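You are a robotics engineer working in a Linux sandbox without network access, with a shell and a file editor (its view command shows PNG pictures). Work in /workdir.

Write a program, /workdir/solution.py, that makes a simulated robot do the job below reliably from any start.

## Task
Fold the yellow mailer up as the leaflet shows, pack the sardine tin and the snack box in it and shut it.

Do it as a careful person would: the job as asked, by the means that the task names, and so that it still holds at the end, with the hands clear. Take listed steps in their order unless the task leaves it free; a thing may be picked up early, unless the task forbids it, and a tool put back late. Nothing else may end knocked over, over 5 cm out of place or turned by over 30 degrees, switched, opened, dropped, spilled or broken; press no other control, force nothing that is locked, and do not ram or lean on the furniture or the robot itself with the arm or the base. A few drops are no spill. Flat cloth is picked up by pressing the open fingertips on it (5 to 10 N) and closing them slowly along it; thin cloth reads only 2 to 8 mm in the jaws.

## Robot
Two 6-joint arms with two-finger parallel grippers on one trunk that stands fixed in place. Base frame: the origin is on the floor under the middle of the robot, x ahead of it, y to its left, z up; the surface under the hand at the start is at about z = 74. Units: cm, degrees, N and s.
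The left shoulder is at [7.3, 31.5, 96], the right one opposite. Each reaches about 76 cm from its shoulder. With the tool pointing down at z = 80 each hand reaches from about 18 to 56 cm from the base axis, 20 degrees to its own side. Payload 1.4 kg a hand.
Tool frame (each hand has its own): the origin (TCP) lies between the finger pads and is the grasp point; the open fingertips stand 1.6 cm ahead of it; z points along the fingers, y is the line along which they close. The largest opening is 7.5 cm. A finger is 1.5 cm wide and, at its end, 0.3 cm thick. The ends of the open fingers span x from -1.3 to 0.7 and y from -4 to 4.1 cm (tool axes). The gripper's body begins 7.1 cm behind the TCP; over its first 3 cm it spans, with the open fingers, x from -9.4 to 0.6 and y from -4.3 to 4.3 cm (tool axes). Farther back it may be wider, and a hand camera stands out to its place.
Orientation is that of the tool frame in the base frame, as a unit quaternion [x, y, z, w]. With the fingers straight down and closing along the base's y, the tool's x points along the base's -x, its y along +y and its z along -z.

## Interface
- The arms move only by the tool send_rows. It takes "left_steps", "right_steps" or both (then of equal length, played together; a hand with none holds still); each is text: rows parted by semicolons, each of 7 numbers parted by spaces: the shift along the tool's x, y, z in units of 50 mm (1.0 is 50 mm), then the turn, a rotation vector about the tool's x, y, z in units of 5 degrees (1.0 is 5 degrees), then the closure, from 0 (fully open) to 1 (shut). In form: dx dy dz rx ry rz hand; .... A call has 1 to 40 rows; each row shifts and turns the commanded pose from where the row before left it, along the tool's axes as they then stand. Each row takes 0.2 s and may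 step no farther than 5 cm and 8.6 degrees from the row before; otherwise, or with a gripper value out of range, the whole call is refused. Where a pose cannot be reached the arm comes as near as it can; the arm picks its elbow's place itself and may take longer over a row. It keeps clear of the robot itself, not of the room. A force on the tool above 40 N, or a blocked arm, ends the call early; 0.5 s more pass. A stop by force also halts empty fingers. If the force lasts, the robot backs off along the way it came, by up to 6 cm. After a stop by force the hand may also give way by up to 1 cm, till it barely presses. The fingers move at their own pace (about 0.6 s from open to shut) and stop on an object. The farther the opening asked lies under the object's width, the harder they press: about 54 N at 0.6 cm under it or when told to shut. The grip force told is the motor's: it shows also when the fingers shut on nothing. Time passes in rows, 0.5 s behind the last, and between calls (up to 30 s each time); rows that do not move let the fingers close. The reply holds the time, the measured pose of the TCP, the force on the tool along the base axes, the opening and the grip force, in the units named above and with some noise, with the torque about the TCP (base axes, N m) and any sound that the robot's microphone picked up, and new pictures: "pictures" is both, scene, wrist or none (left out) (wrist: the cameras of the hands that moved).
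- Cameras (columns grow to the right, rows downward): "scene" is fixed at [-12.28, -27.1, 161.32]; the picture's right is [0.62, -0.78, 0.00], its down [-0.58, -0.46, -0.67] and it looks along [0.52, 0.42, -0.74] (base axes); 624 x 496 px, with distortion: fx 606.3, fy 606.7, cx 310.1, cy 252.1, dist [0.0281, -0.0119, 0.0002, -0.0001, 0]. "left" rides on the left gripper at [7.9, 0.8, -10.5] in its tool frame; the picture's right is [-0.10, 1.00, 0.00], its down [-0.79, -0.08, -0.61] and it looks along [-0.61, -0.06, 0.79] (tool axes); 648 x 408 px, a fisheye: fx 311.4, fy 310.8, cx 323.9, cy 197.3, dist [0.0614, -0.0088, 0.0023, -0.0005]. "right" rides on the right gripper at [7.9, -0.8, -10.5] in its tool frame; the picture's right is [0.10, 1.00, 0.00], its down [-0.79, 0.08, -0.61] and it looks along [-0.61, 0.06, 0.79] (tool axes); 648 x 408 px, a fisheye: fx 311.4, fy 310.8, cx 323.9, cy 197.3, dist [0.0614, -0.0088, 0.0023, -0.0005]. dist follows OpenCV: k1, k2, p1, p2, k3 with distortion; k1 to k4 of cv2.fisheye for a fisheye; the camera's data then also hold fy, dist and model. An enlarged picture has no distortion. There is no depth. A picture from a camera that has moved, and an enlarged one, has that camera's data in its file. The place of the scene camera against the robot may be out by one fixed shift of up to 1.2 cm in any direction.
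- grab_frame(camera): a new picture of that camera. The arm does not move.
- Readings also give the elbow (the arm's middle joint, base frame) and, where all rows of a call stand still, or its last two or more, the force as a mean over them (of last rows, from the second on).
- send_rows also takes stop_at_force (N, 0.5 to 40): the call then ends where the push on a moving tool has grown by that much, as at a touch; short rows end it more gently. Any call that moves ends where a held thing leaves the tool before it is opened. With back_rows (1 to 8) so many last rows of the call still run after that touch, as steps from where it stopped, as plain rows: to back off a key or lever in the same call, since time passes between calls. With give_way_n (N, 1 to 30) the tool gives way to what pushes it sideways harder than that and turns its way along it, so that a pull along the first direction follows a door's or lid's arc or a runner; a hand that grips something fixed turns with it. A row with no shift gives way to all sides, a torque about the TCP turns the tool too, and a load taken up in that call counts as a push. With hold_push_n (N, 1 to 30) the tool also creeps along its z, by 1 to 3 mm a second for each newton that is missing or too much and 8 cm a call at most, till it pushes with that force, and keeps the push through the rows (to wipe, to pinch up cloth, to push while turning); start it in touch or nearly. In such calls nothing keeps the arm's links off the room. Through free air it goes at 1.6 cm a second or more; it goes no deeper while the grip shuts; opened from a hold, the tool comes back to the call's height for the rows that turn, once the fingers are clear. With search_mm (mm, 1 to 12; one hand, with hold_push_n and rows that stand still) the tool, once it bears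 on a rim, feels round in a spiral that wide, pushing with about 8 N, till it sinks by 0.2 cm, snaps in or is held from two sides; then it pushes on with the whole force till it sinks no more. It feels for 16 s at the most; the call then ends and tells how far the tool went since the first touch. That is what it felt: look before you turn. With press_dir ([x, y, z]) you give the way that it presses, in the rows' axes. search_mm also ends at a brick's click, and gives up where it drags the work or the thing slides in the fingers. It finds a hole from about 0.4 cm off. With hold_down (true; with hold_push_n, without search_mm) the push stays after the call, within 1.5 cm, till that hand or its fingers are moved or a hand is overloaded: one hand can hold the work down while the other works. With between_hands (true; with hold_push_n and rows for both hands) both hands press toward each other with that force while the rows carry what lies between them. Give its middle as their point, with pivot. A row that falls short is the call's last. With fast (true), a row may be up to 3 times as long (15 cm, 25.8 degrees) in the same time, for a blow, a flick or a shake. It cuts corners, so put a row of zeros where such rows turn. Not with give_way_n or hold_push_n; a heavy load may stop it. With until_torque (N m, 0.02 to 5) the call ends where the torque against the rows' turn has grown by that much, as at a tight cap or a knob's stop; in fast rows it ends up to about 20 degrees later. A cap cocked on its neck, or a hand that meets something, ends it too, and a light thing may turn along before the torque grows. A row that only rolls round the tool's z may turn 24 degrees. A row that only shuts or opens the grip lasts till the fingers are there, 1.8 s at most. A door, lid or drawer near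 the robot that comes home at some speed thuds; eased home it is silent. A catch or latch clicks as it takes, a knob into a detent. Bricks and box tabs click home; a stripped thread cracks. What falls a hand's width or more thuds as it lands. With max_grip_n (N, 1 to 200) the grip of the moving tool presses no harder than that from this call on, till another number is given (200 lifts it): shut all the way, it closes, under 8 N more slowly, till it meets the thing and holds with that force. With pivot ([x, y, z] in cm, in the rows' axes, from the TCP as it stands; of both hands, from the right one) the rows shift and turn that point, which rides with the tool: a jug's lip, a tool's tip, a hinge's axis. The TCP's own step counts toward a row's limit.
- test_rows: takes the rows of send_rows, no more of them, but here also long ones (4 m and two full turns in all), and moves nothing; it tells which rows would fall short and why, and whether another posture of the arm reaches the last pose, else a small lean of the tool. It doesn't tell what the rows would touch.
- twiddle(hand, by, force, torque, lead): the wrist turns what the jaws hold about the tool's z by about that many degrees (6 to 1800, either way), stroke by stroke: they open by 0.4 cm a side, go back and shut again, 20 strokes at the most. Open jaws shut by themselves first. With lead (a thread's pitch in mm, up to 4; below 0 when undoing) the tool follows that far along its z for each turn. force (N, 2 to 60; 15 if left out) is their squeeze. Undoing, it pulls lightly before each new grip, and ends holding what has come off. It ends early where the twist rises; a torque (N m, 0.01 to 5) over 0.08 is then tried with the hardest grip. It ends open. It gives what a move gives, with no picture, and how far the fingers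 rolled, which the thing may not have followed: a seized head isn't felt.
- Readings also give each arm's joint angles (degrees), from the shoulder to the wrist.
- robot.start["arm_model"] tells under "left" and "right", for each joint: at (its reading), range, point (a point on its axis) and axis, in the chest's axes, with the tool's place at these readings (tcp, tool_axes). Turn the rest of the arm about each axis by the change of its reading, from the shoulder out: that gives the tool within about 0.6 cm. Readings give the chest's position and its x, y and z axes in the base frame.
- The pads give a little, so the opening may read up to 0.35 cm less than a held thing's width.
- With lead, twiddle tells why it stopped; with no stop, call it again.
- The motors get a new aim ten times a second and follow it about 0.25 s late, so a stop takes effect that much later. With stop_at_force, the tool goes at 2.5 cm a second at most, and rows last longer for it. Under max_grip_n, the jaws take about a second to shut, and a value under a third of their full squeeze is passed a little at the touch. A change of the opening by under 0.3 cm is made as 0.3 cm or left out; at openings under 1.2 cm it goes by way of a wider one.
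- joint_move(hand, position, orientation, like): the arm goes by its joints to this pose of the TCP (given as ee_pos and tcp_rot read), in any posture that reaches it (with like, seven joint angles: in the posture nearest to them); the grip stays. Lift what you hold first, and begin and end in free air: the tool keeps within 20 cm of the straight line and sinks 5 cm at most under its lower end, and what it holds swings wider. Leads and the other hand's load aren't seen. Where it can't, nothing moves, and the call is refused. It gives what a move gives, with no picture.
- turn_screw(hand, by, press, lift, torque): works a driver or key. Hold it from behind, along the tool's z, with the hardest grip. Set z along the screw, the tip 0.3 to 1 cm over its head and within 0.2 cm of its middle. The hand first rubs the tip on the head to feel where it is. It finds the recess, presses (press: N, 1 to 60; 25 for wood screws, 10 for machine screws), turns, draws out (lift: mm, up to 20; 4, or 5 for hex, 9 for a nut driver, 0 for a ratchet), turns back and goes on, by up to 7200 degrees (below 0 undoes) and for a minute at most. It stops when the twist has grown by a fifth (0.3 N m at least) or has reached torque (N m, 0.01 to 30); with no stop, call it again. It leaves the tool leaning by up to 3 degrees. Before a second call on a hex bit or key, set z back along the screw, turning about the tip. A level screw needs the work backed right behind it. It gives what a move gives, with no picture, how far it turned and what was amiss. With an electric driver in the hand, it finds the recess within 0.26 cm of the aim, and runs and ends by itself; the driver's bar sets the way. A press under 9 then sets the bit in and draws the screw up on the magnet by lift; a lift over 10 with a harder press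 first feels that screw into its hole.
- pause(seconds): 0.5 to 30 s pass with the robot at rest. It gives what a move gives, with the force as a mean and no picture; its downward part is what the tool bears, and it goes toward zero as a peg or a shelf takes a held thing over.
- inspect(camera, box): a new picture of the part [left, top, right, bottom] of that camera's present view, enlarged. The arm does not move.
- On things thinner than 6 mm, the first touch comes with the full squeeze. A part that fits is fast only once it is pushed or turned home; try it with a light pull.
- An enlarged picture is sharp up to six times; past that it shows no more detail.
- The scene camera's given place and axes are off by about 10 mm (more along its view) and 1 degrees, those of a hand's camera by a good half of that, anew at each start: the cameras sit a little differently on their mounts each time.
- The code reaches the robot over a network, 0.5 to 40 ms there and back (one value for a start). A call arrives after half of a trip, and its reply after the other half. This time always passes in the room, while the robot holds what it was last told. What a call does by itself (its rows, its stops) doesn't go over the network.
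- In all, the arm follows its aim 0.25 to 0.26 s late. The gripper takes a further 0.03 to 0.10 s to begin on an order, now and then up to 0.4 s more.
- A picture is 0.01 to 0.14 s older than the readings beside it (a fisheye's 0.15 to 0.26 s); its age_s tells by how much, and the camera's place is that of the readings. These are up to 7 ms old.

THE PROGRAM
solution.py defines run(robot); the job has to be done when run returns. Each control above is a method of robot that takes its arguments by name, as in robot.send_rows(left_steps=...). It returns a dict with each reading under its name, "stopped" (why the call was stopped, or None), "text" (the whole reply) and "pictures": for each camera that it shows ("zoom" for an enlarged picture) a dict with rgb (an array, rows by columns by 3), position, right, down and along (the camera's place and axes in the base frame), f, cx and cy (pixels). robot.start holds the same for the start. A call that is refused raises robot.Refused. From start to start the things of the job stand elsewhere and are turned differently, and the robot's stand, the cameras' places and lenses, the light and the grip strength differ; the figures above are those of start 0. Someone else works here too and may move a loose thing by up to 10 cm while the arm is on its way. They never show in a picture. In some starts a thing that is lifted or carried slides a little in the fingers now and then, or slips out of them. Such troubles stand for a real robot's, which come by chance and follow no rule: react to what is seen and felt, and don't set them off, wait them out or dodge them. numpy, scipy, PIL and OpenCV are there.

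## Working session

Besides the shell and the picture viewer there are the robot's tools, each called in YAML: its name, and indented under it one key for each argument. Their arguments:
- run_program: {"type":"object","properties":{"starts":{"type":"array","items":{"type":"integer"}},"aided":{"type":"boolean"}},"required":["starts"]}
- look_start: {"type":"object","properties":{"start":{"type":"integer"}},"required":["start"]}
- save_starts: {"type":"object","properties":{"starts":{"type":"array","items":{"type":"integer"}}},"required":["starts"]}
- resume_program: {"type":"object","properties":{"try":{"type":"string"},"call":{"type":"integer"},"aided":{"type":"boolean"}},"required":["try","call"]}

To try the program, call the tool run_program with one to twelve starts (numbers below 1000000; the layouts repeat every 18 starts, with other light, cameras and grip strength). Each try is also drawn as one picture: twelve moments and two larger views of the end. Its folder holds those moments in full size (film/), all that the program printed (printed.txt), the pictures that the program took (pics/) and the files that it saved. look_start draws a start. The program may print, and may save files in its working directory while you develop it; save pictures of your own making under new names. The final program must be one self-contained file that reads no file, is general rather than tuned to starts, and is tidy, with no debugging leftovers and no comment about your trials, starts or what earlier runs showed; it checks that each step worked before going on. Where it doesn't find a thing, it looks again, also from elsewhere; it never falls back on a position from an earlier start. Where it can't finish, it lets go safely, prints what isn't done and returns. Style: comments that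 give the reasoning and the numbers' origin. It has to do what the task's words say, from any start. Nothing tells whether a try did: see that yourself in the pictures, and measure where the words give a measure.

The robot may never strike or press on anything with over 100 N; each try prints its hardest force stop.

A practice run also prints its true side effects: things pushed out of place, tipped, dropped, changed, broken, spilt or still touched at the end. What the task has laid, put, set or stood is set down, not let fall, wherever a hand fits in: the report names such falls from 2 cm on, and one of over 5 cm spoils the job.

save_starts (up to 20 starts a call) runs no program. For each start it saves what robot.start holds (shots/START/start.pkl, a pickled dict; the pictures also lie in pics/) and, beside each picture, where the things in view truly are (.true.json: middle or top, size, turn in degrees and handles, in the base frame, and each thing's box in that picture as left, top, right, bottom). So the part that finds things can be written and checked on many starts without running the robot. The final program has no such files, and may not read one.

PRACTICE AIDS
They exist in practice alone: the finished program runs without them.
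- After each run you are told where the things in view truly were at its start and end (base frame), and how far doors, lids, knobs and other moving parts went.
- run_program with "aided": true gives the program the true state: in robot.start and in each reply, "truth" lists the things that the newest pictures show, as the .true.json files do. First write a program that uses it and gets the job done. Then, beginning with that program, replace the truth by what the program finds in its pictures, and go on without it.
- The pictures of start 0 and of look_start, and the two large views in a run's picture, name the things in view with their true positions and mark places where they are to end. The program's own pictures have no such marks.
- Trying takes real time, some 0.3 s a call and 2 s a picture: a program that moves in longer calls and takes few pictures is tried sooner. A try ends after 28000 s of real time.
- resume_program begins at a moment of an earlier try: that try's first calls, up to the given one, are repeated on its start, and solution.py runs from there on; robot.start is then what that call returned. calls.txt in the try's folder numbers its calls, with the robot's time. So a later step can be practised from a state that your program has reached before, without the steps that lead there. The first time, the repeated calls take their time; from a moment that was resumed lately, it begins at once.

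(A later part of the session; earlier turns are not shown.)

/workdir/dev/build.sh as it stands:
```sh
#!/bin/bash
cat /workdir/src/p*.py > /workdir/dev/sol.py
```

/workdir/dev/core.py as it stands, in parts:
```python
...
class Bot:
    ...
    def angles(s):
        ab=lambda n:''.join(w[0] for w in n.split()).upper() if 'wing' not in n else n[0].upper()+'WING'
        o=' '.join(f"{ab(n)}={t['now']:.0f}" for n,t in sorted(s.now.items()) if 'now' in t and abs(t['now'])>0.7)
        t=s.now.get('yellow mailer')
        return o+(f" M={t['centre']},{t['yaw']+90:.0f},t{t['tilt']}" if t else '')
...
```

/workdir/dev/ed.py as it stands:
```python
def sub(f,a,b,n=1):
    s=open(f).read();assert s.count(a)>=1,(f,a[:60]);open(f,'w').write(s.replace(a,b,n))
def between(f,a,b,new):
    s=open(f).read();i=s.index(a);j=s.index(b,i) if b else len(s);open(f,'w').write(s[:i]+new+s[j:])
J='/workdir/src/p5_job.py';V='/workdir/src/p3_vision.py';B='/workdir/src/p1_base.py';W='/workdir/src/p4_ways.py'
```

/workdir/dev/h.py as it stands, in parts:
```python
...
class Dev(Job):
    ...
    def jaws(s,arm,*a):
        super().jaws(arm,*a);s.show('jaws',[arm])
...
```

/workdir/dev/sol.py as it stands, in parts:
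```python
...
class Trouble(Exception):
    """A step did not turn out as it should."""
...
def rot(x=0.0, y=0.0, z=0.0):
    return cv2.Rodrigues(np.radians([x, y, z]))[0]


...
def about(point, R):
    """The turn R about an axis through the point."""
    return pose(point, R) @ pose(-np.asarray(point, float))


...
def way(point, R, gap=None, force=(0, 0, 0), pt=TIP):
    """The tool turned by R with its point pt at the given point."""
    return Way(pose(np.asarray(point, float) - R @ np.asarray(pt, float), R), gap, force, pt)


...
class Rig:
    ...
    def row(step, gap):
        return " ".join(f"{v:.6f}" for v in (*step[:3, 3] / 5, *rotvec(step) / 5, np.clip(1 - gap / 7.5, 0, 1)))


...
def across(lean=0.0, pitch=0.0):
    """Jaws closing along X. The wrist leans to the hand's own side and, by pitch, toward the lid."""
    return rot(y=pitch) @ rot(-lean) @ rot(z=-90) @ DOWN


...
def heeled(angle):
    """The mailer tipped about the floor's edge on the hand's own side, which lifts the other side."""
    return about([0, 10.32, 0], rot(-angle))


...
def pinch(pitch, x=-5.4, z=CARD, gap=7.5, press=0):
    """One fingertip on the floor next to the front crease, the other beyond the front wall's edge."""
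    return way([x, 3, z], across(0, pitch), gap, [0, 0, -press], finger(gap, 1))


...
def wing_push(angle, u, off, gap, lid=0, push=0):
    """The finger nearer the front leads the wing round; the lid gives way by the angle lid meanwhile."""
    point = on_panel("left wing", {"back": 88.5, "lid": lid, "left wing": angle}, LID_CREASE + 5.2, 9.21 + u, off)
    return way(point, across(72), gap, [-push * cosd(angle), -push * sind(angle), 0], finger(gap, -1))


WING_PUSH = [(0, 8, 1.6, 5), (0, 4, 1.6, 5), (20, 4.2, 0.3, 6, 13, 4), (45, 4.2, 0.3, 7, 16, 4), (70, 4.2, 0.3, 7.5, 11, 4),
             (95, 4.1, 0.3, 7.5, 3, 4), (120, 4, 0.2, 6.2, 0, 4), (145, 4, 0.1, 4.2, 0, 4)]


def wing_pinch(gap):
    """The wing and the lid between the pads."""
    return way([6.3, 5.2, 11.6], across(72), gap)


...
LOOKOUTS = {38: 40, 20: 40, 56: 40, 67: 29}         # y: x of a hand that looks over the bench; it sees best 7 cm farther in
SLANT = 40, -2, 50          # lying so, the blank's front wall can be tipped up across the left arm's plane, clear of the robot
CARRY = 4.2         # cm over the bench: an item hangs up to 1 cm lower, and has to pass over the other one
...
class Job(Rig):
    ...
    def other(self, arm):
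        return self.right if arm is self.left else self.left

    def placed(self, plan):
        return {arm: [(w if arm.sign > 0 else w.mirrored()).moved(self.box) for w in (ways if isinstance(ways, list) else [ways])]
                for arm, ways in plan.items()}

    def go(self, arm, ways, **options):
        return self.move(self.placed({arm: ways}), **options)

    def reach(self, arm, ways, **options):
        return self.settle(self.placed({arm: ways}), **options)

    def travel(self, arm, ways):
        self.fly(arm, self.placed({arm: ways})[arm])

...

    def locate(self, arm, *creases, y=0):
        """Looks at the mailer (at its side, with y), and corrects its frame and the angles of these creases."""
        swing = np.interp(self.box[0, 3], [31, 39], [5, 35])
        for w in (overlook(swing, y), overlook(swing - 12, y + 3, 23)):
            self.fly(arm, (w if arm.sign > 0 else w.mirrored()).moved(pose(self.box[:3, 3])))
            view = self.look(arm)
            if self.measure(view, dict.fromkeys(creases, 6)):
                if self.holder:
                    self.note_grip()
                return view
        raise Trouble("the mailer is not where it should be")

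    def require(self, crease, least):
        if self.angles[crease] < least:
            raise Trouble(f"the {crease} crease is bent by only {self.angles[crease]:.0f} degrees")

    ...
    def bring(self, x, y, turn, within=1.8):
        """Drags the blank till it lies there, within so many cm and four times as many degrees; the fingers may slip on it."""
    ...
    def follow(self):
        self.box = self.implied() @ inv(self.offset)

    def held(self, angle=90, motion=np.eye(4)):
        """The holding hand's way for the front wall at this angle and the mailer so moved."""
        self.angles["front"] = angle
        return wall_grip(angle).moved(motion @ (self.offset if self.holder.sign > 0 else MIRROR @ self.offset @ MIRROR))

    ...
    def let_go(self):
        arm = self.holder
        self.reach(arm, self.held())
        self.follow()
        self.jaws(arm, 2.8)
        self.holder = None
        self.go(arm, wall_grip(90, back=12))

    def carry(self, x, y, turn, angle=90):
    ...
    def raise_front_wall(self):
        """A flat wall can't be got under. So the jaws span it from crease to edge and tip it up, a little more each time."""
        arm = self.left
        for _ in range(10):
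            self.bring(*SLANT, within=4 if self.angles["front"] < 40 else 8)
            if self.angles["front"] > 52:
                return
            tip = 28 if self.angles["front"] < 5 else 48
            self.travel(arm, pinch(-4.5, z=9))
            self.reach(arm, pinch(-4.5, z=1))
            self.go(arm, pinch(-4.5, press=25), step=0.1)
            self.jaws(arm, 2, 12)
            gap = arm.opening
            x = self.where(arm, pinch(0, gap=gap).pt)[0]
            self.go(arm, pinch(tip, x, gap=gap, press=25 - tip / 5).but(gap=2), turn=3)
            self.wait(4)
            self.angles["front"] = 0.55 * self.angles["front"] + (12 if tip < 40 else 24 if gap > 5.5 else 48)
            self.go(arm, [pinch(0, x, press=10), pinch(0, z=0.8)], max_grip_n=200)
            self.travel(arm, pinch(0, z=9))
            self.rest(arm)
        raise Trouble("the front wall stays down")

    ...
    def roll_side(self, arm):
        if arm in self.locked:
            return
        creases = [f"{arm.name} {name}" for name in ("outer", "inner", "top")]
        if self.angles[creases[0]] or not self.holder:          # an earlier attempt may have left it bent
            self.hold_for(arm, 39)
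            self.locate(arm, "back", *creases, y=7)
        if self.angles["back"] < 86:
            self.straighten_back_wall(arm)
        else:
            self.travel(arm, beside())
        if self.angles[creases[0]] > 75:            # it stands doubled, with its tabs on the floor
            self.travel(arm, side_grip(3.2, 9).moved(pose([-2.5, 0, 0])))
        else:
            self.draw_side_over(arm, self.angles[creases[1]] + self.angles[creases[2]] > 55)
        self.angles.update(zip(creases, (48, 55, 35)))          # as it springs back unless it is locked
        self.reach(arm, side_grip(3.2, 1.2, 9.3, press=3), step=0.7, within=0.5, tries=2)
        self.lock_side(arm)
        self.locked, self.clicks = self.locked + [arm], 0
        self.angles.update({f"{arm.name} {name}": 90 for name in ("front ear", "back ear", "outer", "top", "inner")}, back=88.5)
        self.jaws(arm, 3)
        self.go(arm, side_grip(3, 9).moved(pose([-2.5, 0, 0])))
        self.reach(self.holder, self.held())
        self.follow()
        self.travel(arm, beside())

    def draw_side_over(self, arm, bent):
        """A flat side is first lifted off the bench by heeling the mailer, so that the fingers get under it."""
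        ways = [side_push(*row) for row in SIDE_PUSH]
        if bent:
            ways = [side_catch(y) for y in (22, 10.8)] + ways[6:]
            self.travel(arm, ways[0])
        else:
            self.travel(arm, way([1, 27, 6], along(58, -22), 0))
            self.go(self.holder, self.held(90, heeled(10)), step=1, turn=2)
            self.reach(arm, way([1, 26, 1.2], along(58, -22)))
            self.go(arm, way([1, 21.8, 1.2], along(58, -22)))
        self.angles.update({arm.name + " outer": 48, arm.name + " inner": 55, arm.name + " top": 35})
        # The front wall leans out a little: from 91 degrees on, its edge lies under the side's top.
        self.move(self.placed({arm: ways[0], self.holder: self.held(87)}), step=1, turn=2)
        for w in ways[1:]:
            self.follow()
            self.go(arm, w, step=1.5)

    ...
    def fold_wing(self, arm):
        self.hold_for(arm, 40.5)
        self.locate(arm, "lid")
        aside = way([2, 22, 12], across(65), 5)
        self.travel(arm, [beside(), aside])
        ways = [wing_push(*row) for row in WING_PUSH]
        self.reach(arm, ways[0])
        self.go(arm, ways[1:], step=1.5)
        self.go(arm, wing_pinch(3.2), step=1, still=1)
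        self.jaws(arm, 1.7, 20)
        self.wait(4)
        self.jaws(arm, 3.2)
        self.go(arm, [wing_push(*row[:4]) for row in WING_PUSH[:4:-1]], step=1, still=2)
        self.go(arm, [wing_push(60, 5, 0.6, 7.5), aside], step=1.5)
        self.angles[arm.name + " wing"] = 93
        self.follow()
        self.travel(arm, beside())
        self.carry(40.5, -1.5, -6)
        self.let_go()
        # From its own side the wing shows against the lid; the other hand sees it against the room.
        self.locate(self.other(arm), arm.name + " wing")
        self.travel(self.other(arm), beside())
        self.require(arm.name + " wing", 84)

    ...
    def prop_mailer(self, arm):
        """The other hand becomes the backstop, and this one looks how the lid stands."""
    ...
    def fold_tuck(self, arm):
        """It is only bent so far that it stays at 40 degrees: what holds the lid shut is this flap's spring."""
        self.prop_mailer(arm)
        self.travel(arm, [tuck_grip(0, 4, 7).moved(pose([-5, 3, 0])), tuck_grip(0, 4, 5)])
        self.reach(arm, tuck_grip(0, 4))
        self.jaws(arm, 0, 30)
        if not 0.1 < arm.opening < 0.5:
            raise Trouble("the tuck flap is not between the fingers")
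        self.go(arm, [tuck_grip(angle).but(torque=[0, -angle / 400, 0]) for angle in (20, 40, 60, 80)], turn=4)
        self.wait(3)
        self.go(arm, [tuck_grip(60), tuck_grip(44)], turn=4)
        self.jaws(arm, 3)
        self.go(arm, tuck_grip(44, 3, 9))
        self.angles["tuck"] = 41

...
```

```bash
cd /workdir; cp -r src bak/src090; cat > /tmp/e.py <<'E'
from ed import *
sub(J,'''        self.reach(arm, self.held())
        self.follow()
        self.jaws(arm, 2.8)''','''        arm.trim = np.zeros(6)          # what it pushed against the wall with would drive the open fingers down
        self.go(arm, self.held(), still=1)
        self.follow()
        self.jaws(arm, 2.8)''')
sub(J,'SLANT = 40, -2, 50 ','SLANT = 40, -1, 48 ')
sub(J,'''            tip = 28 if self.angles["front"] < 5 else 48
            self.travel(arm, pinch(-4.5, z=9))
''','''            if min(map(arm.margin, self.placed({arm: [pinch(10, z=8), pinch(-4.5), pinch(48)]})[arm])) < 10:
                self.bring(*SLANT)
            tip = 28 if self.angles["front"] < 5 else 48
            self.travel(arm, pinch(10, z=8))
''')
sub(J,'self.travel(arm, pinch(0, z=9))','self.travel(arm, [pinch(3, z=5), pinch(10, z=9)])')
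sub(J,'heeled(10)','heeled(7)')
sub(W,'''    """The mailer tipped about the floor's edge on the hand's own side, which lifts the other side."""
    return about([0, 10.32, 0], rot(-angle))''','''    """The mailer tipped toward the hand's own side, about a line so far out that a flat ear there clears the bench."""
    return about([0, 13, 0], rot(-angle))''')
sub(W,'LID_CREASE + 5.2, 9.21 + u','LID_CREASE + 5.6, 9.21 + u')
sub(W,'way([6.3, 5.2, 11.6], across(72), gap)','way([6.3, 5.2, 11.9], across(72), gap)')
sub(W,'''(45, 4.2, 0.3, 7, 16, 4), (70, 4.2, 0.3, 7.5, 11, 4),
             (95, 4.1, 0.3, 7.5, 3, 4), (120, 4, 0.2, 6.2, 0, 4), (145, 4, 0.1, 4.2, 0, 4)]
''','''(45, 4.1, 0.3, 7, 16, 4), (70, 3.9, 0.3, 7.5, 11, 4),
             (95, 3.8, 0.3, 7.2, 3, 4), (120, 3.8, 0.2, 6, 0, 4), (145, 4, 0.1, 4.2, 0, 4)]
# Going back, the fingertip keeps nearer the crease: should it pass the wing's edge, the pad would drag the wing open.
WING_RELEASE = [(145, 3.4, 0.1, 4.2), (120, 2.9, 0.2, 5), (95, 2.7, 0.3, 5.5), (60, 3, 1.5, 5.5)]
''')
sub(J,'''        self.go(arm, [wing_push(*row[:4]) for row in WING_PUSH[:4:-1]], step=1, still=2)
        self.go(arm, [wing_push(60, 5, 0.6, 7.5), aside], step=1.5)
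        self.angles[arm.name + " wing"] = 93
''','''        self.follow()
        self.go(arm, [wing_push(*row) for row in WING_RELEASE], step=1)
        self.go(arm, aside)
        self.angles[arm.name + " wing"] = 85            # between a wing that took its bend (93) and one that didn't
''')
sub(J,'''        self.locate(self.other(arm), arm.name + " wing")''','''        self.locate(self.other(arm), arm.name + " wing", spread=15)''')
sub(J,'self.require(arm.name + " wing", 84)','self.require(arm.name + " wing", 83)')
sub(J,'def locate(self, arm, *creases, y=0):','def locate(self, arm, *creases, y=0, spread=6):')
sub(J,'dict.fromkeys(creases, 6)','dict.fromkeys(creases, spread)')
sub(J,'''        self.prop_mailer(arm)
        if 35 < self.angles["lid"] < 72:''','''        self.prop_mailer(arm)
        if self.box[0, 3] < 32:         # a lid that won't go down draws the mailer nearer at each try
            raise Trouble("the mailer is too near the bench's edge")
        if 35 < self.angles["lid"] < 72:''')
E
PYTHONPATH=dev python3 /tmp/e.py; dev/build.sh; cat > dev/exp.py <<'E'
from h import *
def run(robot):
    Dev(robot).run()
E
dev/py dev/dry.py 66 40 -40 2>&1 | cut -c1-170 | head -50
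```

```text
('raise_front_wall:1165', 'l', -2) {'front': 1.3}
('tuck_in:1447', 'l', -2) {'tuck': 1.5}
294.0 s
```

run_program:
  starts: [106,107,108,109,110,111]
  aided: true

```text
start 106: the program ran to its end; ended at 1015 s after 694 calls; force stops 1, the hardest at 40 N; side effects: none; picture: runs/091_start106/film.png
truly, at the start (base frame, cm): yellow mailer middle [31.9, 8.3, 74.1], turned -116.0 degrees; sardine tin middle [52.9, 29.9, 75.0], turned -66.0 degrees; yellow mailer inside top [32.3, 8.1, 74.3], turned -116.0 degrees; snack box middle [56.2, -22.5, 75.0], turned 56.0 degrees; yellow mailer right back ear middle [34.6, -7.2, 74.1], turned to 0.0 degrees (shut 90.0, open 0.0); yellow mailer right outer wall middle [26.0, -3.9, 74.1], turned to 0.0 degrees (shut 90.0, open 0.0); yellow mailer right wall top middle [24.5, -7.0, 74.1], turned to 0.0 degrees (shut 90.0, open 0.0); yellow mailer right inner wall middle [23.0, -10.1, 74.1], turned to 0.0 degrees (shut 90.0, open 0.0); yellow mailer right lid wing middle [43.5, -10.2, 74.1], turned to 0.0 degrees (shut 90.0, open 0.0); yellow mailer left front ear middle [29.2, 23.7, 74.1], turned to -0.0 degrees (shut 90.0, open 0.0); yellow mailer back wall middle [40.3, 4.2, 74.1], turned to -0.0 degrees (shut 90.0, open 0.0); yellow mailer left outer wall middle [37.8, 20.4, 74.1], turned to 0.0 degrees (shut 90.0, open 0.0); yellow mailer left wall top middle [39.3, 23.5, 74.1], turned to 0.0 degrees (shut 90.0, open 0.0); yellow mailer left inner wall middle [40.8, 26.6, 74.1], turned to 0.0 degrees (shut 90.0, open 0.0); yellow mailer right front ear middle [18.1, 0.8, 74.1], turned to -0.0 degrees (shut 90.0, open 0.0); yellow mailer lid middle [48.5, 0.2, 74.1], turned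 to -0.0 degrees (shut 90.0, open 0.0)
truly, at the end (base frame, cm): saltine stack middle [45.2, 48.2, 78.3], turned -83.0 degrees; drying sachet pack middle [49.2, -51.0, 79.2], turned -83.0 degrees; tomato paste can middle [45.2, 57.0, 78.3], turned -83.0 degrees; yellow mailer right wall top middle [39.2, -11.4, 80.5], turned to 89.1 degrees (shut 90.0, open 0.0); salsa jar middle [54.0, 48.2, 78.0], turned -97.0 degrees; yellow mailer right outer wall middle [39.2, -11.8, 77.3], turned to 89.6 degrees (shut 90.0, open 0.0); yellow mailer right inner wall middle [39.2, -11.0, 77.4], turned to 90.2 degrees (shut 90.0, open 0.0); bag clip pack middle [57.2, -48.5, 79.2], turned -86.0 degrees; saltine stack middle [54.0, 57.0, 78.3], turned -97.0 degrees; yellow mailer left wall top middle [41.5, 8.5, 80.4], turned to 90.5 degrees (shut 90.0, open 0.0); yellow mailer left outer wall middle [41.6, 8.8, 77.3], turned to 89.6 degrees (shut 90.0, open 0.0); yellow mailer left inner wall middle [41.5, 8.1, 77.3], turned to 88.9 degrees (shut 90.0, open 0.0); yellow mailer left lid wing middle [41.5, 7.5, 77.9], turned to 92.8 degrees (shut 90.0, open 0.0); tomato paste can middle [62.8, 48.2, 78.3], turned -97.0 degrees; yellow mailer lid middle [40.4, -1.5, 80.2], turned to 91.3 degrees (shut 90.0, open 0.0); yellow mailer front wall middle [34.2, -0.8, 77.3], turned to 89.5 degrees (shut 90.0, open 0.0)
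truly, parts that move: yellow mailer right back ear turns from 90 (shut) to 0 (open) degrees: 0 at the start, -13.6 to 160 on the way, 89.6 at the end; yellow mailer right outer wall turns from 90 (shut) to 0 (open) degrees: 0 at the start, 0 to 90.4 on the way, 89.6 at the end; yellow mailer right wall top turns from 90 (shut) to 0 (open) degrees: 0 at the start, 0 to 89.8 on the way, 89.1 at the end; yellow mailer right inner wall turns from 90 (shut) to 0 (open) degrees: 0 at the start, 0 to 107.9 on the way, 90.2 at the end; yellow mailer right lid wing turns from 90 (shut) to 0 (open) degrees: 0 at the start, 0 to 159.9 on the way, 93 at the end; yellow mailer left front ear turns from 90 (shut) to 0 (open) degrees: -0 at the start, -0 to 161.7 on the way, 89.5 at the end; yellow mailer back wall turns from 90 (shut) to 0 (open) degrees: -0 at the start, -0 to 142.4 on the way, 90.9 at the end; yellow mailer left outer wall turns from 90 (shut) to 0 (open) degrees: 0 at the start, -0.2 to 90.4 on the way, 89.6 at the end
Trying to raise the front wall: stopped in row 12 (left hand): the force on the tool passed its limit at 40 N (the readings are from after the stop); the commanded pose is now the measured one.

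start 107: the program ran to its end; ended at 1018 s after 700 calls; force stops 0; side effects: none; picture: runs/091_start107/film.png
truly, at the start (base frame, cm): yellow mailer middle [42.3, -5.6, 74.1], turned -123.0 degrees; sardine tin middle [36.1, 34.5, 75.0], turned 97.0 degrees; yellow mailer inside top [42.6, -5.8, 74.3], turned -123.0 degrees; snack box middle [49.1, -30.4, 75.2], turned -89.0 degrees; yellow mailer front wall middle [34.5, -0.6, 74.1], turned to 0.0 degrees (shut 90.0, open 0.0); yellow mailer left front ear middle [41.4, 10.1, 74.1], turned to -0.0 degrees (shut 90.0, open 0.0); yellow mailer right front ear middle [27.7, -11.4, 74.1], turned to -0.0 degrees (shut 90.0, open 0.0); drying sachet pack middle [54.2, -51.0, 79.2], turned -83.0 degrees; crossbar middle [50.2, -70.0, 75.2], turned -90.0 degrees; yellow mailer left outer wall middle [49.6, 5.8, 74.1], turned to 0.0 degrees (shut 90.0, open 0.0); yellow mailer right outer wall middle [35.0, -17.0, 74.1], turned to -0.0 degrees (shut 90.0, open 0.0); yellow mailer left wall top middle [51.4, 8.7, 74.1], turned to 0.0 degrees (shut 90.0, open 0.0); yellow mailer right wall top middle [33.1, -19.9, 74.1], turned to 0.0 degrees (shut 90.0, open 0.0); yellow mailer left inner wall middle [53.3, 11.6, 74.1], turned to 0.0 degrees (shut 90.0, open 0.0); bag clip pack middle [62.2, -48.5, 79.2], turned -86.0 degrees; yellow mailer back wall middle [50.1, -10.6, 74.1], turned to 0.0 degrees (shut 90.0, open 0.0)
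truly, at the end (base frame, cm): saltine stack middle [50.2, 48.2, 78.3], turned -83.0 degrees; yellow mailer right wall top middle [38.2, -12.1, 80.5], turned to 89.0 degrees (shut 90.0, open 0.0); tomato paste can middle [50.2, 57.0, 78.3], turned -83.0 degrees; yellow mailer right outer wall middle [38.1, -12.4, 77.3], turned to 89.6 degrees (shut 90.0, open 0.0); yellow mailer right inner wall middle [38.2, -11.7, 77.4], turned to 90.3 degrees (shut 90.0, open 0.0); drying sachet pack middle [54.2, -51.0, 79.2], turned -83.0 degrees; yellow mailer left wall top middle [40.8, 7.8, 80.4], turned to 90.5 degrees (shut 90.0, open 0.0); salsa jar middle [59.0, 48.2, 78.0], turned -97.0 degrees; yellow mailer left outer wall middle [40.8, 8.2, 77.3], turned to 89.6 degrees (shut 90.0, open 0.0); yellow mailer left lid wing middle [40.7, 6.8, 77.9], turned to 94.4 degrees (shut 90.0, open 0.0); saltine stack middle [59.0, 57.0, 78.3], turned -97.0 degrees; bag clip pack middle [62.2, -48.5, 79.2], turned -86.0 degrees; yellow mailer lid middle [39.5, -2.1, 80.2], turned to 91.2 degrees (shut 90.0, open 0.0); yellow mailer front wall middle [33.3, -1.3, 77.3], turned to 89.4 degrees (shut 90.0, open 0.0); yellow mailer tuck flap middle [33.6, -1.4, 77.2], turned to 88.3 degrees (shut 90.0, open 0.0); tomato paste can middle [67.8, 48.2, 78.3], turned -97.0 degrees
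truly, parts that move: yellow mailer front wall turns from 90 (shut) to 0 (open) degrees: 0 at the start, 0 to 115.1 on the way, 89.4 at the end; yellow mailer left front ear turns from 90 (shut) to 0 (open) degrees: -0 at the start, -0 to 157.6 on the way, 89.5 at the end; yellow mailer right front ear turns from 90 (shut) to 0 (open) degrees: -0 at the start, -0 to 163.9 on the way, 89.5 at the end; yellow mailer left outer wall turns from 90 (shut) to 0 (open) degrees: 0 at the start, 0 to 90.4 on the way, 89.6 at the end; yellow mailer right outer wall turns from 90 (shut) to 0 (open) degrees: -0 at the start, -0 to 90.4 on the way, 89.6 at the end; yellow mailer left wall top turns from 90 (shut) to 0 (open) degrees: 0 at the start, 0 to 99.1 on the way, 90.5 at the end; yellow mailer right wall top turns from 90 (shut) to 0 (open) degrees: 0 at the start, 0 to 90 on the way, 89 at the end; yellow mailer left inner wall turns from 90 (shut) to 0 (open) degrees: 0 at the start, 0 to 106 on the way, 88.9 at the end

start 108: the program ran to its end; ended at 953 s after 651 calls; force stops 0; side effects: none; picture: runs/091_start108/film.png
truly, at the start (base frame, cm): yellow mailer middle [29.2, 12.8, 74.2], turned -117.0 degrees; sardine tin middle [46.6, 32.9, 75.2], turned -107.0 degrees; yellow mailer inside top [29.6, 12.6, 74.3], turned -117.0 degrees; snack box middle [46.0, -20.1, 75.0], turned -10.0 degrees; drying sachet pack middle [49.2, -46.0, 79.2], turned -83.0 degrees; bag clip pack middle [57.2, -43.5, 79.2], turned -86.0 degrees; tomato paste can middle [45.2, 62.0, 78.3], turned -83.0 degrees; saltine stack middle [45.2, 53.2, 78.3], turned -83.0 degrees; crossbar middle [45.2, -65.0, 75.2], turned -90.0 degrees; jar label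 pack middle [65.2, -46.0, 79.2], turned -96.0 degrees; saltine stack middle [54.0, 62.0, 78.3], turned -97.0 degrees; salsa jar middle [54.0, 53.2, 78.0], turned -97.0 degrees; yellow mailer left inner wall middle [38.4, 31.0, 74.2], turned to -0.0 degrees (shut 90.0, open 0.0); yellow mailer left front ear middle [26.7, 28.3, 74.2], turned to -0.0 degrees (shut 90.0, open 0.0); stand foot middle [60.2, -65.0, 76.1], turned -90.0 degrees; yellow mailer left wall top middle [36.8, 28.0, 74.2], turned to -0.0 degrees (shut 90.0, open 0.0)
truly, at the end (base frame, cm): drying sachet pack middle [49.2, -46.0, 79.2], turned -83.0 degrees; saltine stack middle [45.2, 53.2, 78.3], turned -83.0 degrees; yellow mailer right wall top middle [40.4, -11.5, 80.5], turned to 89.8 degrees (shut 90.0, open 0.0); bag clip pack middle [57.2, -43.6, 79.2], turned -85.0 degrees; tomato paste can middle [45.2, 62.0, 78.3], turned -83.0 degrees; salsa jar middle [54.0, 53.2, 78.0], turned -97.0 degrees; yellow mailer right outer wall middle [40.3, -11.9, 77.3], turned to 89.6 degrees (shut 90.0, open 0.0); yellow mailer right inner wall middle [40.4, -11.2, 77.4], turned to 89.5 degrees (shut 90.0, open 0.0); yellow mailer left wall top middle [42.4, 8.4, 80.5], turned to 89.9 degrees (shut 90.0, open 0.0); yellow mailer left outer wall middle [42.5, 8.7, 77.3], turned to 89.6 degrees (shut 90.0, open 0.0); crossbar middle [45.2, -65.0, 75.2], turned -90.0 degrees; yellow mailer left inner wall middle [42.4, 8.0, 77.4], turned to 89.4 degrees (shut 90.0, open 0.0); yellow mailer left lid wing middle [42.4, 7.4, 77.9], turned to 94.1 degrees (shut 90.0, open 0.0); saltine stack middle [54.0, 62.0, 78.3], turned -97.0 degrees; tomato paste can middle [62.8, 53.2, 78.3], turned -97.0 degrees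; jar label pack middle [65.2, -46.0, 79.2], turned -96.0 degrees
truly, parts that move: yellow mailer left inner wall turns from 90 (shut) to 0 (open) degrees: -0 at the start, -0 to 109.2 on the way, 89.4 at the end; yellow mailer left front ear turns from 90 (shut) to 0 (open) degrees: -0 at the start, -0 to 164 on the way, 89.5 at the end; yellow mailer left wall top turns from 90 (shut) to 0 (open) degrees: -0 at the start, -0 to 98.6 on the way, 89.9 at the end; yellow mailer right lid wing turns from 90 (shut) to 0 (open) degrees: 0 at the start, 0 to 160.3 on the way, 93.5 at the end; yellow mailer left outer wall turns from 90 (shut) to 0 (open) degrees: 0 at the start, -0.9 to 90.4 on the way, 89.6 at the end; yellow mailer left back ear turns from 90 (shut) to 0 (open) degrees: 0 at the start, -1.1 to 154.6 on the way, 89.6 at the end; yellow mailer front wall turns from 90 (shut) to 0 (open) degrees: -0 at the start, -0 to 112.1 on the way, 89.3 at the end; yellow mailer back wall turns from 90 (shut) to 0 (open) degrees: 0 at the start, -0.2 to 141.5 on the way, 91 at the end

start 109: the program ran to its end; ended at 994 s after 683 calls; force stops 2, the hardest at 40 N; side effects: none; picture: runs/091_start109/film.png
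truly, at the start (base frame, cm): yellow mailer middle [32.8, -5.6, 74.1], turned -96.0 degrees; sardine tin middle [54.8, 18.3, 75.0], turned -156.0 degrees; yellow mailer inside top [33.2, -5.7, 74.3], turned -96.0 degrees; snack box middle [62.7, -32.1, 75.0], turned -28.0 degrees; tomato paste can middle [45.2, 52.0, 78.3], turned -83.0 degrees; saltine stack middle [45.2, 43.2, 78.3], turned -83.0 degrees; saltine stack middle [54.0, 52.0, 78.3], turned -97.0 degrees; salsa jar middle [54.0, 43.2, 78.0], turned -97.0 degrees; drying sachet pack middle [49.2, -56.0, 79.2], turned -83.0 degrees; crossbar middle [45.2, -75.0, 75.2], turned -90.0 degrees; salsa jar middle [62.8, 52.0, 78.0], turned -83.0 degrees; tomato paste can middle [62.8, 43.2, 78.3], turned -97.0 degrees; storage caddy middle [51.2, 69.5, 77.0], turned -90.0 degrees; bag clip pack middle [57.2, -53.5, 79.2], turned -86.0 degrees; yellow mailer right inner wall middle [30.5, -25.9, 74.1], turned to 0.0 degrees (shut 90.0, open 0.0); yellow mailer left inner wall middle [35.1, 14.7, 74.1], turned to 0.0 degrees (shut 90.0, open 0.0)
truly, at the end (base frame, cm): saltine stack middle [45.2, 43.2, 78.3], turned -83.0 degrees; tomato paste can middle [45.2, 52.0, 78.3], turned -83.0 degrees; salsa jar middle [54.0, 43.2, 78.0], turned -97.0 degrees; yellow mailer right wall top middle [39.3, -11.6, 80.4], turned to 90.5 degrees (shut 90.0, open 0.0); drying sachet pack middle [49.2, -56.0, 79.2], turned -83.0 degrees; saltine stack middle [54.0, 52.0, 78.3], turned -97.0 degrees; yellow mailer right outer wall middle [39.2, -11.9, 77.3], turned to 89.6 degrees (shut 90.0, open 0.0); yellow mailer right inner wall middle [39.3, -11.2, 77.3], turned to 88.9 degrees (shut 90.0, open 0.0); yellow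 mailer left wall top middle [41.4, 8.4, 80.5], turned to 90.2 degrees (shut 90.0, open 0.0); yellow mailer left outer wall middle [41.4, 8.7, 77.3], turned to 89.6 degrees (shut 90.0, open 0.0); bag clip pack middle [57.2, -53.5, 79.2], turned -86.0 degrees; yellow mailer left inner wall middle [41.3, 8.0, 77.3], turned to 89.2 degrees (shut 90.0, open 0.0); yellow mailer left lid wing middle [41.3, 7.4, 77.9], turned to 93.1 degrees (shut 90.0, open 0.0); tomato paste can middle [62.8, 43.2, 78.3], turned -97.0 degrees; salsa jar middle [62.8, 52.0, 78.0], turned -83.0 degrees; yellow mailer lid middle [40.4, -1.6, 80.2], turned to 91.3 degrees (shut 90.0, open 0.0)
truly, parts that move: yellow mailer right inner wall turns from 90 (shut) to 0 (open) degrees: 0 at the start, 0 to 110.3 on the way, 88.9 at the end; yellow mailer left inner wall turns from 90 (shut) to 0 (open) degrees: 0 at the start, 0 to 106.2 on the way, 89.2 at the end; yellow mailer right wall top turns from 90 (shut) to 0 (open) degrees: 0 at the start, 0 to 90.7 on the way, 90.5 at the end; yellow mailer right outer wall turns from 90 (shut) to 0 (open) degrees: 0 at the start, 0 to 90.4 on the way, 89.6 at the end; yellow mailer right back ear turns from 90 (shut) to 0 (open) degrees: 0 at the start, -13.5 to 162.4 on the way, 89.6 at the end; yellow mailer right front ear turns from 90 (shut) to 0 (open) degrees: -0 at the start, -0 to 159.1 on the way, 89.5 at the end; yellow mailer right lid wing turns from 90 (shut) to 0 (open) degrees: 0 at the start, 0 to 159.6 on the way, 92.7 at the end; yellow mailer left wall top turns from 90 (shut) to 0 (open) degrees: 0 at the start, 0 to 99.4 on the way, 90.2 at the end
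Trying to raise the front wall: stopped in row 11 (left hand): the force on the tool passed its limit at 40 N (the readings are from after the stop); the commanded pose is now the measured one.
Trying to raise the front wall: stopped in row 12 (left hand): the force on the tool passed its limit at 40 N (the readings are from after the stop); the commanded pose is now the measured one.

start 110: the program ran to its end; ended at 969 s after 667 calls; force stops 0; side effects: none; picture: runs/091_start110/film.png
truly, at the start (base frame, cm): yellow mailer middle [28.4, -6.4, 74.1], turned -75.0 degrees; sardine tin middle [53.8, 22.5, 75.0], turned 56.0 degrees; yellow mailer inside top [28.8, -6.3, 74.3], turned -75.0 degrees; snack box middle [46.4, -26.1, 75.0], turned 81.0 degrees; yellow mailer right outer wall middle [31.8, -19.5, 74.1], turned to 0.0 degrees (shut 90.0, open 0.0); yellow mailer right wall top middle [32.7, -22.9, 74.1], turned to 0.0 degrees (shut 90.0, open 0.0); yellow mailer right back ear middle [40.5, -16.5, 74.1], turned to 0.0 degrees (shut 90.0, open 0.0); yellow mailer right inner wall middle [33.5, -26.2, 74.1], turned to 0.0 degrees (shut 90.0, open 0.0); yellow mailer right front ear middle [22.7, -21.1, 74.1], turned to -0.0 degrees (shut 90.0, open 0.0); yellow mailer back wall middle [37.4, -4.1, 74.1], turned to -0.0 degrees (shut 90.0, open 0.0); yellow mailer right lid wing middle [49.2, -12.9, 74.1], turned to 0.0 degrees (shut 90.0, open 0.0); saltine stack middle [45.2, 43.2, 78.3], turned -83.0 degrees; yellow mailer front wall middle [19.4, -8.8, 74.1], turned to 0.0 degrees (shut 90.0, open 0.0); tomato paste can middle [45.2, 52.0, 78.3], turned -83.0 degrees; yellow mailer lid middle [46.2, -1.8, 74.1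], turned to -0.0 degrees (shut 90.0, open 0.0); salsa jar middle [54.0, 43.2, 78.0], turned -97.0 degrees
truly, at the end (base frame, cm): saltine stack middle [45.2, 43.2, 78.3], turned -83.0 degrees; tomato paste can middle [45.2, 52.0, 78.3], turned -83.0 degrees; salsa jar middle [54.0, 43.2, 78.0], turned -97.0 degrees; yellow mailer right wall top middle [38.7, -11.8, 80.5], turned to 89.8 degrees (shut 90.0, open 0.0); drying sachet pack middle [49.2, -56.0, 79.2], turned -83.0 degrees; saltine stack middle [54.0, 52.0, 78.3], turned -97.0 degrees; yellow mailer right outer wall middle [38.6, -12.1, 77.3], turned to 89.6 degrees (shut 90.0, open 0.0); yellow mailer right inner wall middle [38.7, -11.4, 77.4], turned to 89.6 degrees (shut 90.0, open 0.0); yellow mailer right lid wing middle [38.8, -10.8, 77.9], turned to 94.1 degrees (shut 90.0, open 0.0); yellow mailer left wall top middle [40.7, 8.2, 80.5], turned to 90.1 degrees (shut 90.0, open 0.0); bag clip pack middle [57.2, -53.5, 79.2], turned -86.0 degrees; yellow mailer left outer wall middle [40.7, 8.5, 77.3], turned to 89.6 degrees (shut 90.0, open 0.0); yellow mailer left inner wall middle [40.6, 7.8, 77.3], turned to 89.3 degrees (shut 90.0, open 0.0); yellow mailer left lid wing middle [40.6, 7.1, 77.9], turned to 95.0 degrees (shut 90.0, open 0.0); tomato paste can middle [62.8, 43.2, 78.3], turned -97.0 degrees; salsa jar middle [62.8, 52.0, 78.0], turned -83.0 degrees
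truly, parts that move: yellow mailer right outer wall turns from 90 (shut) to 0 (open) degrees: 0 at the start, 0 to 90.4 on the way, 89.6 at the end; yellow mailer right wall top turns from 90 (shut) to 0 (open) degrees: 0 at the start, 0 to 90.5 on the way, 89.8 at the end; yellow mailer right back ear turns from 90 (shut) to 0 (open) degrees: 0 at the start, -13.6 to 148.9 on the way, 89.6 at the end; yellow mailer right inner wall turns from 90 (shut) to 0 (open) degrees: 0 at the start, 0 to 108.7 on the way, 89.6 at the end; yellow mailer right front ear turns from 90 (shut) to 0 (open) degrees: -0 at the start, -0 to 162.3 on the way, 89.5 at the end; yellow mailer back wall turns from 90 (shut) to 0 (open) degrees: -0 at the start, -0.1 to 142.5 on the way, 91 at the end; yellow mailer right lid wing turns from 90 (shut) to 0 (open) degrees: 0 at the start, 0 to 161.1 on the way, 94.1 at the end; yellow mailer front wall turns from 90 (shut) to 0 (open) degrees: 0 at the start, 0 to 114.4 on the way, 89.3 at the end

start 111: the program ran to its end; ended at 993 s after 677 calls; force stops 0; side effects: none; picture: runs/091_start111/film.png
truly, at the start (base frame, cm): yellow mailer middle [28.6, -4.1, 74.1], turned -79.0 degrees; sardine tin middle [58.8, 21.6, 75.0], turned 63.0 degrees; yellow mailer inside top [28.9, -4.1, 74.3], turned -79.0 degrees; snack box middle [46.9, -27.2, 75.0], turned 46.0 degrees; drying sachet pack middle [49.2, -56.0, 79.2], turned -83.0 degrees; saltine stack middle [45.2, 43.2, 78.3], turned -83.0 degrees; tomato paste can middle [45.2, 52.0, 78.3], turned -83.0 degrees; crossbar middle [45.2, -75.0, 75.2], turned -90.0 degrees; bag clip pack middle [57.2, -53.5, 79.2], turned -86.0 degrees; salsa jar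 middle [54.0, 43.2, 78.0], turned -97.0 degrees; saltine stack middle [54.0, 52.0, 78.3], turned -97.0 degrees; yellow mailer left inner wall middle [24.6, 15.9, 74.1], turned to 0.0 degrees (shut 90.0, open 0.0); yellow mailer right inner wall middle [32.5, -24.2, 74.1], turned to 0.0 degrees (shut 90.0, open 0.0); jar label pack middle [65.2, -56.0, 79.2], turned -96.0 degrees; yellow mailer left wall top middle [25.2, 12.5, 74.1], turned to 0.0 degrees (shut 90.0, open 0.0); yellow mailer right wall top middle [31.9, -20.8, 74.1], turned to 0.0 degrees (shut 90.0, open 0.0)
truly, at the end (base frame, cm): saltine stack middle [45.2, 43.2, 78.3], turned -83.0 degrees; tomato paste can middle [45.2, 52.0, 78.3], turned -83.0 degrees; salsa jar middle [54.0, 43.2, 78.0], turned -97.0 degrees; saltine stack middle [54.0, 52.0, 78.3], turned -97.0 degrees; yellow mailer right wall top middle [39.6, -12.9, 80.5], turned to 89.7 degrees (shut 90.0, open 0.0); drying sachet pack middle [49.2, -56.0, 79.2], turned -83.0 degrees; yellow mailer right outer wall middle [39.6, -13.2, 77.3], turned to 89.6 degrees (shut 90.0, open 0.0); yellow mailer right inner wall middle [39.7, -12.5, 77.4], turned to 89.7 degrees (shut 90.0, open 0.0); yellow mailer left wall top middle [42.4, 6.9, 80.5], turned to 90.1 degrees (shut 90.0, open 0.0); tomato paste can middle [62.8, 43.2, 78.3], turned -97.0 degrees; yellow mailer left outer wall middle [42.5, 7.3, 77.3], turned to 89.6 degrees (shut 90.0, open 0.0); bag clip pack middle [57.2, -53.5, 79.2], turned -86.0 degrees; yellow mailer left inner wall middle [42.4, 6.6, 77.3], turned to 89.3 degrees (shut 90.0, open 0.0); yellow mailer left lid wing middle [42.3, 6.0, 77.9], turned to 93.7 degrees (shut 90.0, open 0.0); salsa jar middle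 [62.8, 52.0, 78.0], turned -83.0 degrees; yellow mailer lid middle [41.1, -3.0, 80.2], turned to 91.3 degrees (shut 90.0, open 0.0)
truly, parts that move: yellow mailer left inner wall turns from 90 (shut) to 0 (open) degrees: 0 at the start, 0 to 105.8 on the way, 89.3 at the end; yellow mailer right inner wall turns from 90 (shut) to 0 (open) degrees: 0 at the start, 0 to 111.5 on the way, 89.7 at the end; yellow mailer left wall top turns from 90 (shut) to 0 (open) degrees: 0 at the start, 0 to 98.6 on the way, 90.1 at the end; yellow mailer right wall top turns from 90 (shut) to 0 (open) degrees: 0 at the start, 0 to 90 on the way, 89.7 at the end; yellow mailer right outer wall turns from 90 (shut) to 0 (open) degrees: 0 at the start, 0 to 90.4 on the way, 89.6 at the end; yellow mailer right front ear turns from 90 (shut) to 0 (open) degrees: -0 at the start, -0 to 163.2 on the way, 89.5 at the end; yellow mailer right back ear turns from 90 (shut) to 0 (open) degrees: 0 at the start, -13 to 153.9 on the way, 89.6 at the end; yellow mailer left back ear turns from 90 (shut) to 0 (open) degrees: 0 at the start, -1.3 to 158.6 on the way, 89.6 at the end
```

```bash
cd /workdir; dev/sm 91 106 107 108 109 110 111 | grep -v 'SURVEY\|SHOWN\|ROOM\|front 61\|DONE\|JOINT'; grep -h 'draw_side_over:128[7-9]\|draw_side_over:1290' runs/091_*/log.txt | grep -o 'draw_side_over:[0-9]*\|t[0-9]*$' | tr '\n' ' ' | sed 's/draw_side_over//g'; echo; grep -h 'MEASURE.*wing' runs/091_*/log.txt | grep -o '>[0-9./]*' | tr '\n' ' '; echo; grep -B7 -A1 'TROUBLE raise the front' runs/091_start109/log.txt | cut -c1-130
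```

```text
== 106
  MEASURE err(0.01,0.14,-0.6) prior(0.3,0.3,-1) front 12>6.7/0.0 182 0.95
TROUBLE raise the front wall | stopped in row 12 (left hand): the force on the tool passed its limit at 40 N (the readings are from after the ['raise_
  MEASURE err(-0.27,0.09,-1.0) prior(-0.0,0.3,0) lid -0>1.2/-0.4 tuck 0>6.2/-0.0 131 0.64
  MEASURE err(-0.26,0.02,-0.5) prior(-0.3,0.1,-0) lid 1>4.8/1.2 tuck 41>48.0/41.0 142 0.66
END lW93 rW93 t 1015
== 107
  MEASURE err(-0.07,-0.01,0.5) prior(0.2,0.1,0) front 13>7.2/1.8 175 0.96
  MEASURE err(-0.12,-0.03,-0.3) prior(0.2,0.2,-1) front 14>8.5/4.5 175 0.96
  MEASURE err(-0.14,0.03,-0.6) prior(-0.1,-0.1,-0) lid 0>1.2/-0.1 tuck 0>5.1/-0.1 151 0.72
END lW94 rW93 t 1018
== 108
  MEASURE err(-0.16,0.15,1.3) prior(0.0,0.1,2) lid 0>1.0/-0.4 tuck 0>6.6/-0.0 164 0.68
END lW94 rW94 t 953
== 109
TROUBLE raise the front wall | stopped in row 11 (left hand): the force on the tool passed its limit at 40 N (the readings are from after the ['raise_
TROUBLE raise the front wall | stopped in row 12 (left hand): the force on the tool passed its limit at 40 N (the readings are from after the ['raise_
END lW93 rW93 t 994
== 110
  MEASURE err(-0.28,0.03,-0.4) prior(-0.1,0.0,0) lid -0>0.8/-0.4 tuck 0>5.6/-0.1 134 0.69
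END lW95 rW94 t 969
== 111
  MEASURE err(-0.25,0.06,-0.2) prior(0.7,0.1,-0) front 70>70.1/64.8 185 0.92
  MEASURE err(-0.27,0.01,-0.2) prior(-0.2,0.1,-0) front 70>70.1/64.8 185 0.91
  MEASURE err(-0.30,0.07,-0.6) prior(-0.1,0.0,0) lid -0>1.0/-0.2 tuck 0>4.2/-0.2 131 0.63
  MEASURE err(-0.24,0.02,0.0) prior(-0.3,0.2,0) lid 1>3.1/1.0 tuck 41>45.9/40.2 143 0.62
END lW94 rW93 t 993
:1289 :1290 t2 :1289 t1 :1290 t7 :1289 :1290 t4 :1289 :1290 t7 :1289 :1290 t2 :1289 :1290 t6 :1289 :1290 t3 :1289 :1290 t7 :1289 :1290 t2 :1289 :1290 t7 :1289 :1290 t4 :1289 :1290 t6 
>92.1/93.2 >88.8/92.9 >90.7/93.0 >91.7/94.5 >91.3/93.6 >90.2/94.2 >89.5/92.8 >89.7/93.2 >91.0/94.2 >92.3/95.1 >88.7/93.0 >90.4/93.8 
#192 rest:948 t249 R(-32.8,-19.8,19.6)e(-0.3,-0.3,-0.4) o7.5 |  dM(0.1,-0.1,-0)
#193 raise_front_wall:1155 t252 L(-5.4,2.7,7.9) o7.5 |  dM(0.1,-0.1,-0)
#194 raise_front_wall:1156 t253 L(-5.4,2.8,0.9) o7.5 |  dM(0.1,-0.1,-0)
#195 raise_front_wall:1156 t254 L(-5.4,2.9,1.0)F(-2,-6,-2) o7.5 |  dM(0.1,-0.1,-0)
#196 raise_front_wall:1157 t256 L(-5.3,3.5,0.3)e(0.1,0.5,-0.0)F(3,1,29) o7.5 |  dM(0.1,-0.1,-0)
#198 jaws t262 L(-5.3,3.6,0.3)e(0.1,0.6,0.0)F(1,-1,28) o6.8 |  dM(-0.1,-0.2,-0)
#199 raise_front_wall:1161 t265 L(-8.9,3.2,2.2) o6.06 | FW10 dM(-0.0,-0.2,-0) stopped in row 11 (left hand): the force on the tool
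TROUBLE raise the front wall | stopped in row 11 (left hand): the force on the tool passed its limit at 40 N (the readings are fro
#200 jaws t266 L(-9.0,2.9,2.3) o7.45 | FW10 dM(0.1,-0.2,-0)
--
  MEASURE err(0.01,0.17,0.2) prior(-0.1,0.2,0) front 1>8.1/9.5 183 0.98 
#207 rest:948 t278 R(-32.9,-19.4,19.7)e(-0.2,0.1,-0.3) o7.5 |  dM(-0.0,-0.2,-0)
#208 raise_front_wall:1155 t281 L(-5.6,3.1,7.9) o7.46 | FW10 dM(-0.0,-0.2,-0)
#209 raise_front_wall:1156 t282 L(-5.3,3.0,1.0) o7.46 | FW10 dM(-0.0,-0.2,-0)
#210 raise_front_wall:1157 t284 L(-5.4,3.6,0.3)e(-0.0,0.6,-0.0)F(3,1,28) o7.42 | FW10 dM(-0.0,-0.2,-0)
#212 jaws t290 L(-5.3,3.6,0.3)e(0.1,0.6,0.0)F(1,-0,29) o6.65 | FW10 dM(-0.2,-0.2,-0)
#213 raise_front_wall:1161 t293 L(-9.0,3.3,2.1) o6.17 | FW14 dM(-0.0,-0.2,-0) stopped in row 12 (left hand): the force on the tool
TROUBLE raise the front wall | stopped in row 12 (left hand): the force on the tool passed its limit at 40 N (the readings are fro
#214 jaws t294 L(-8.9,3.0,2.1) o7.46 | FW14 dM(0.1,-0.2,-0)
```

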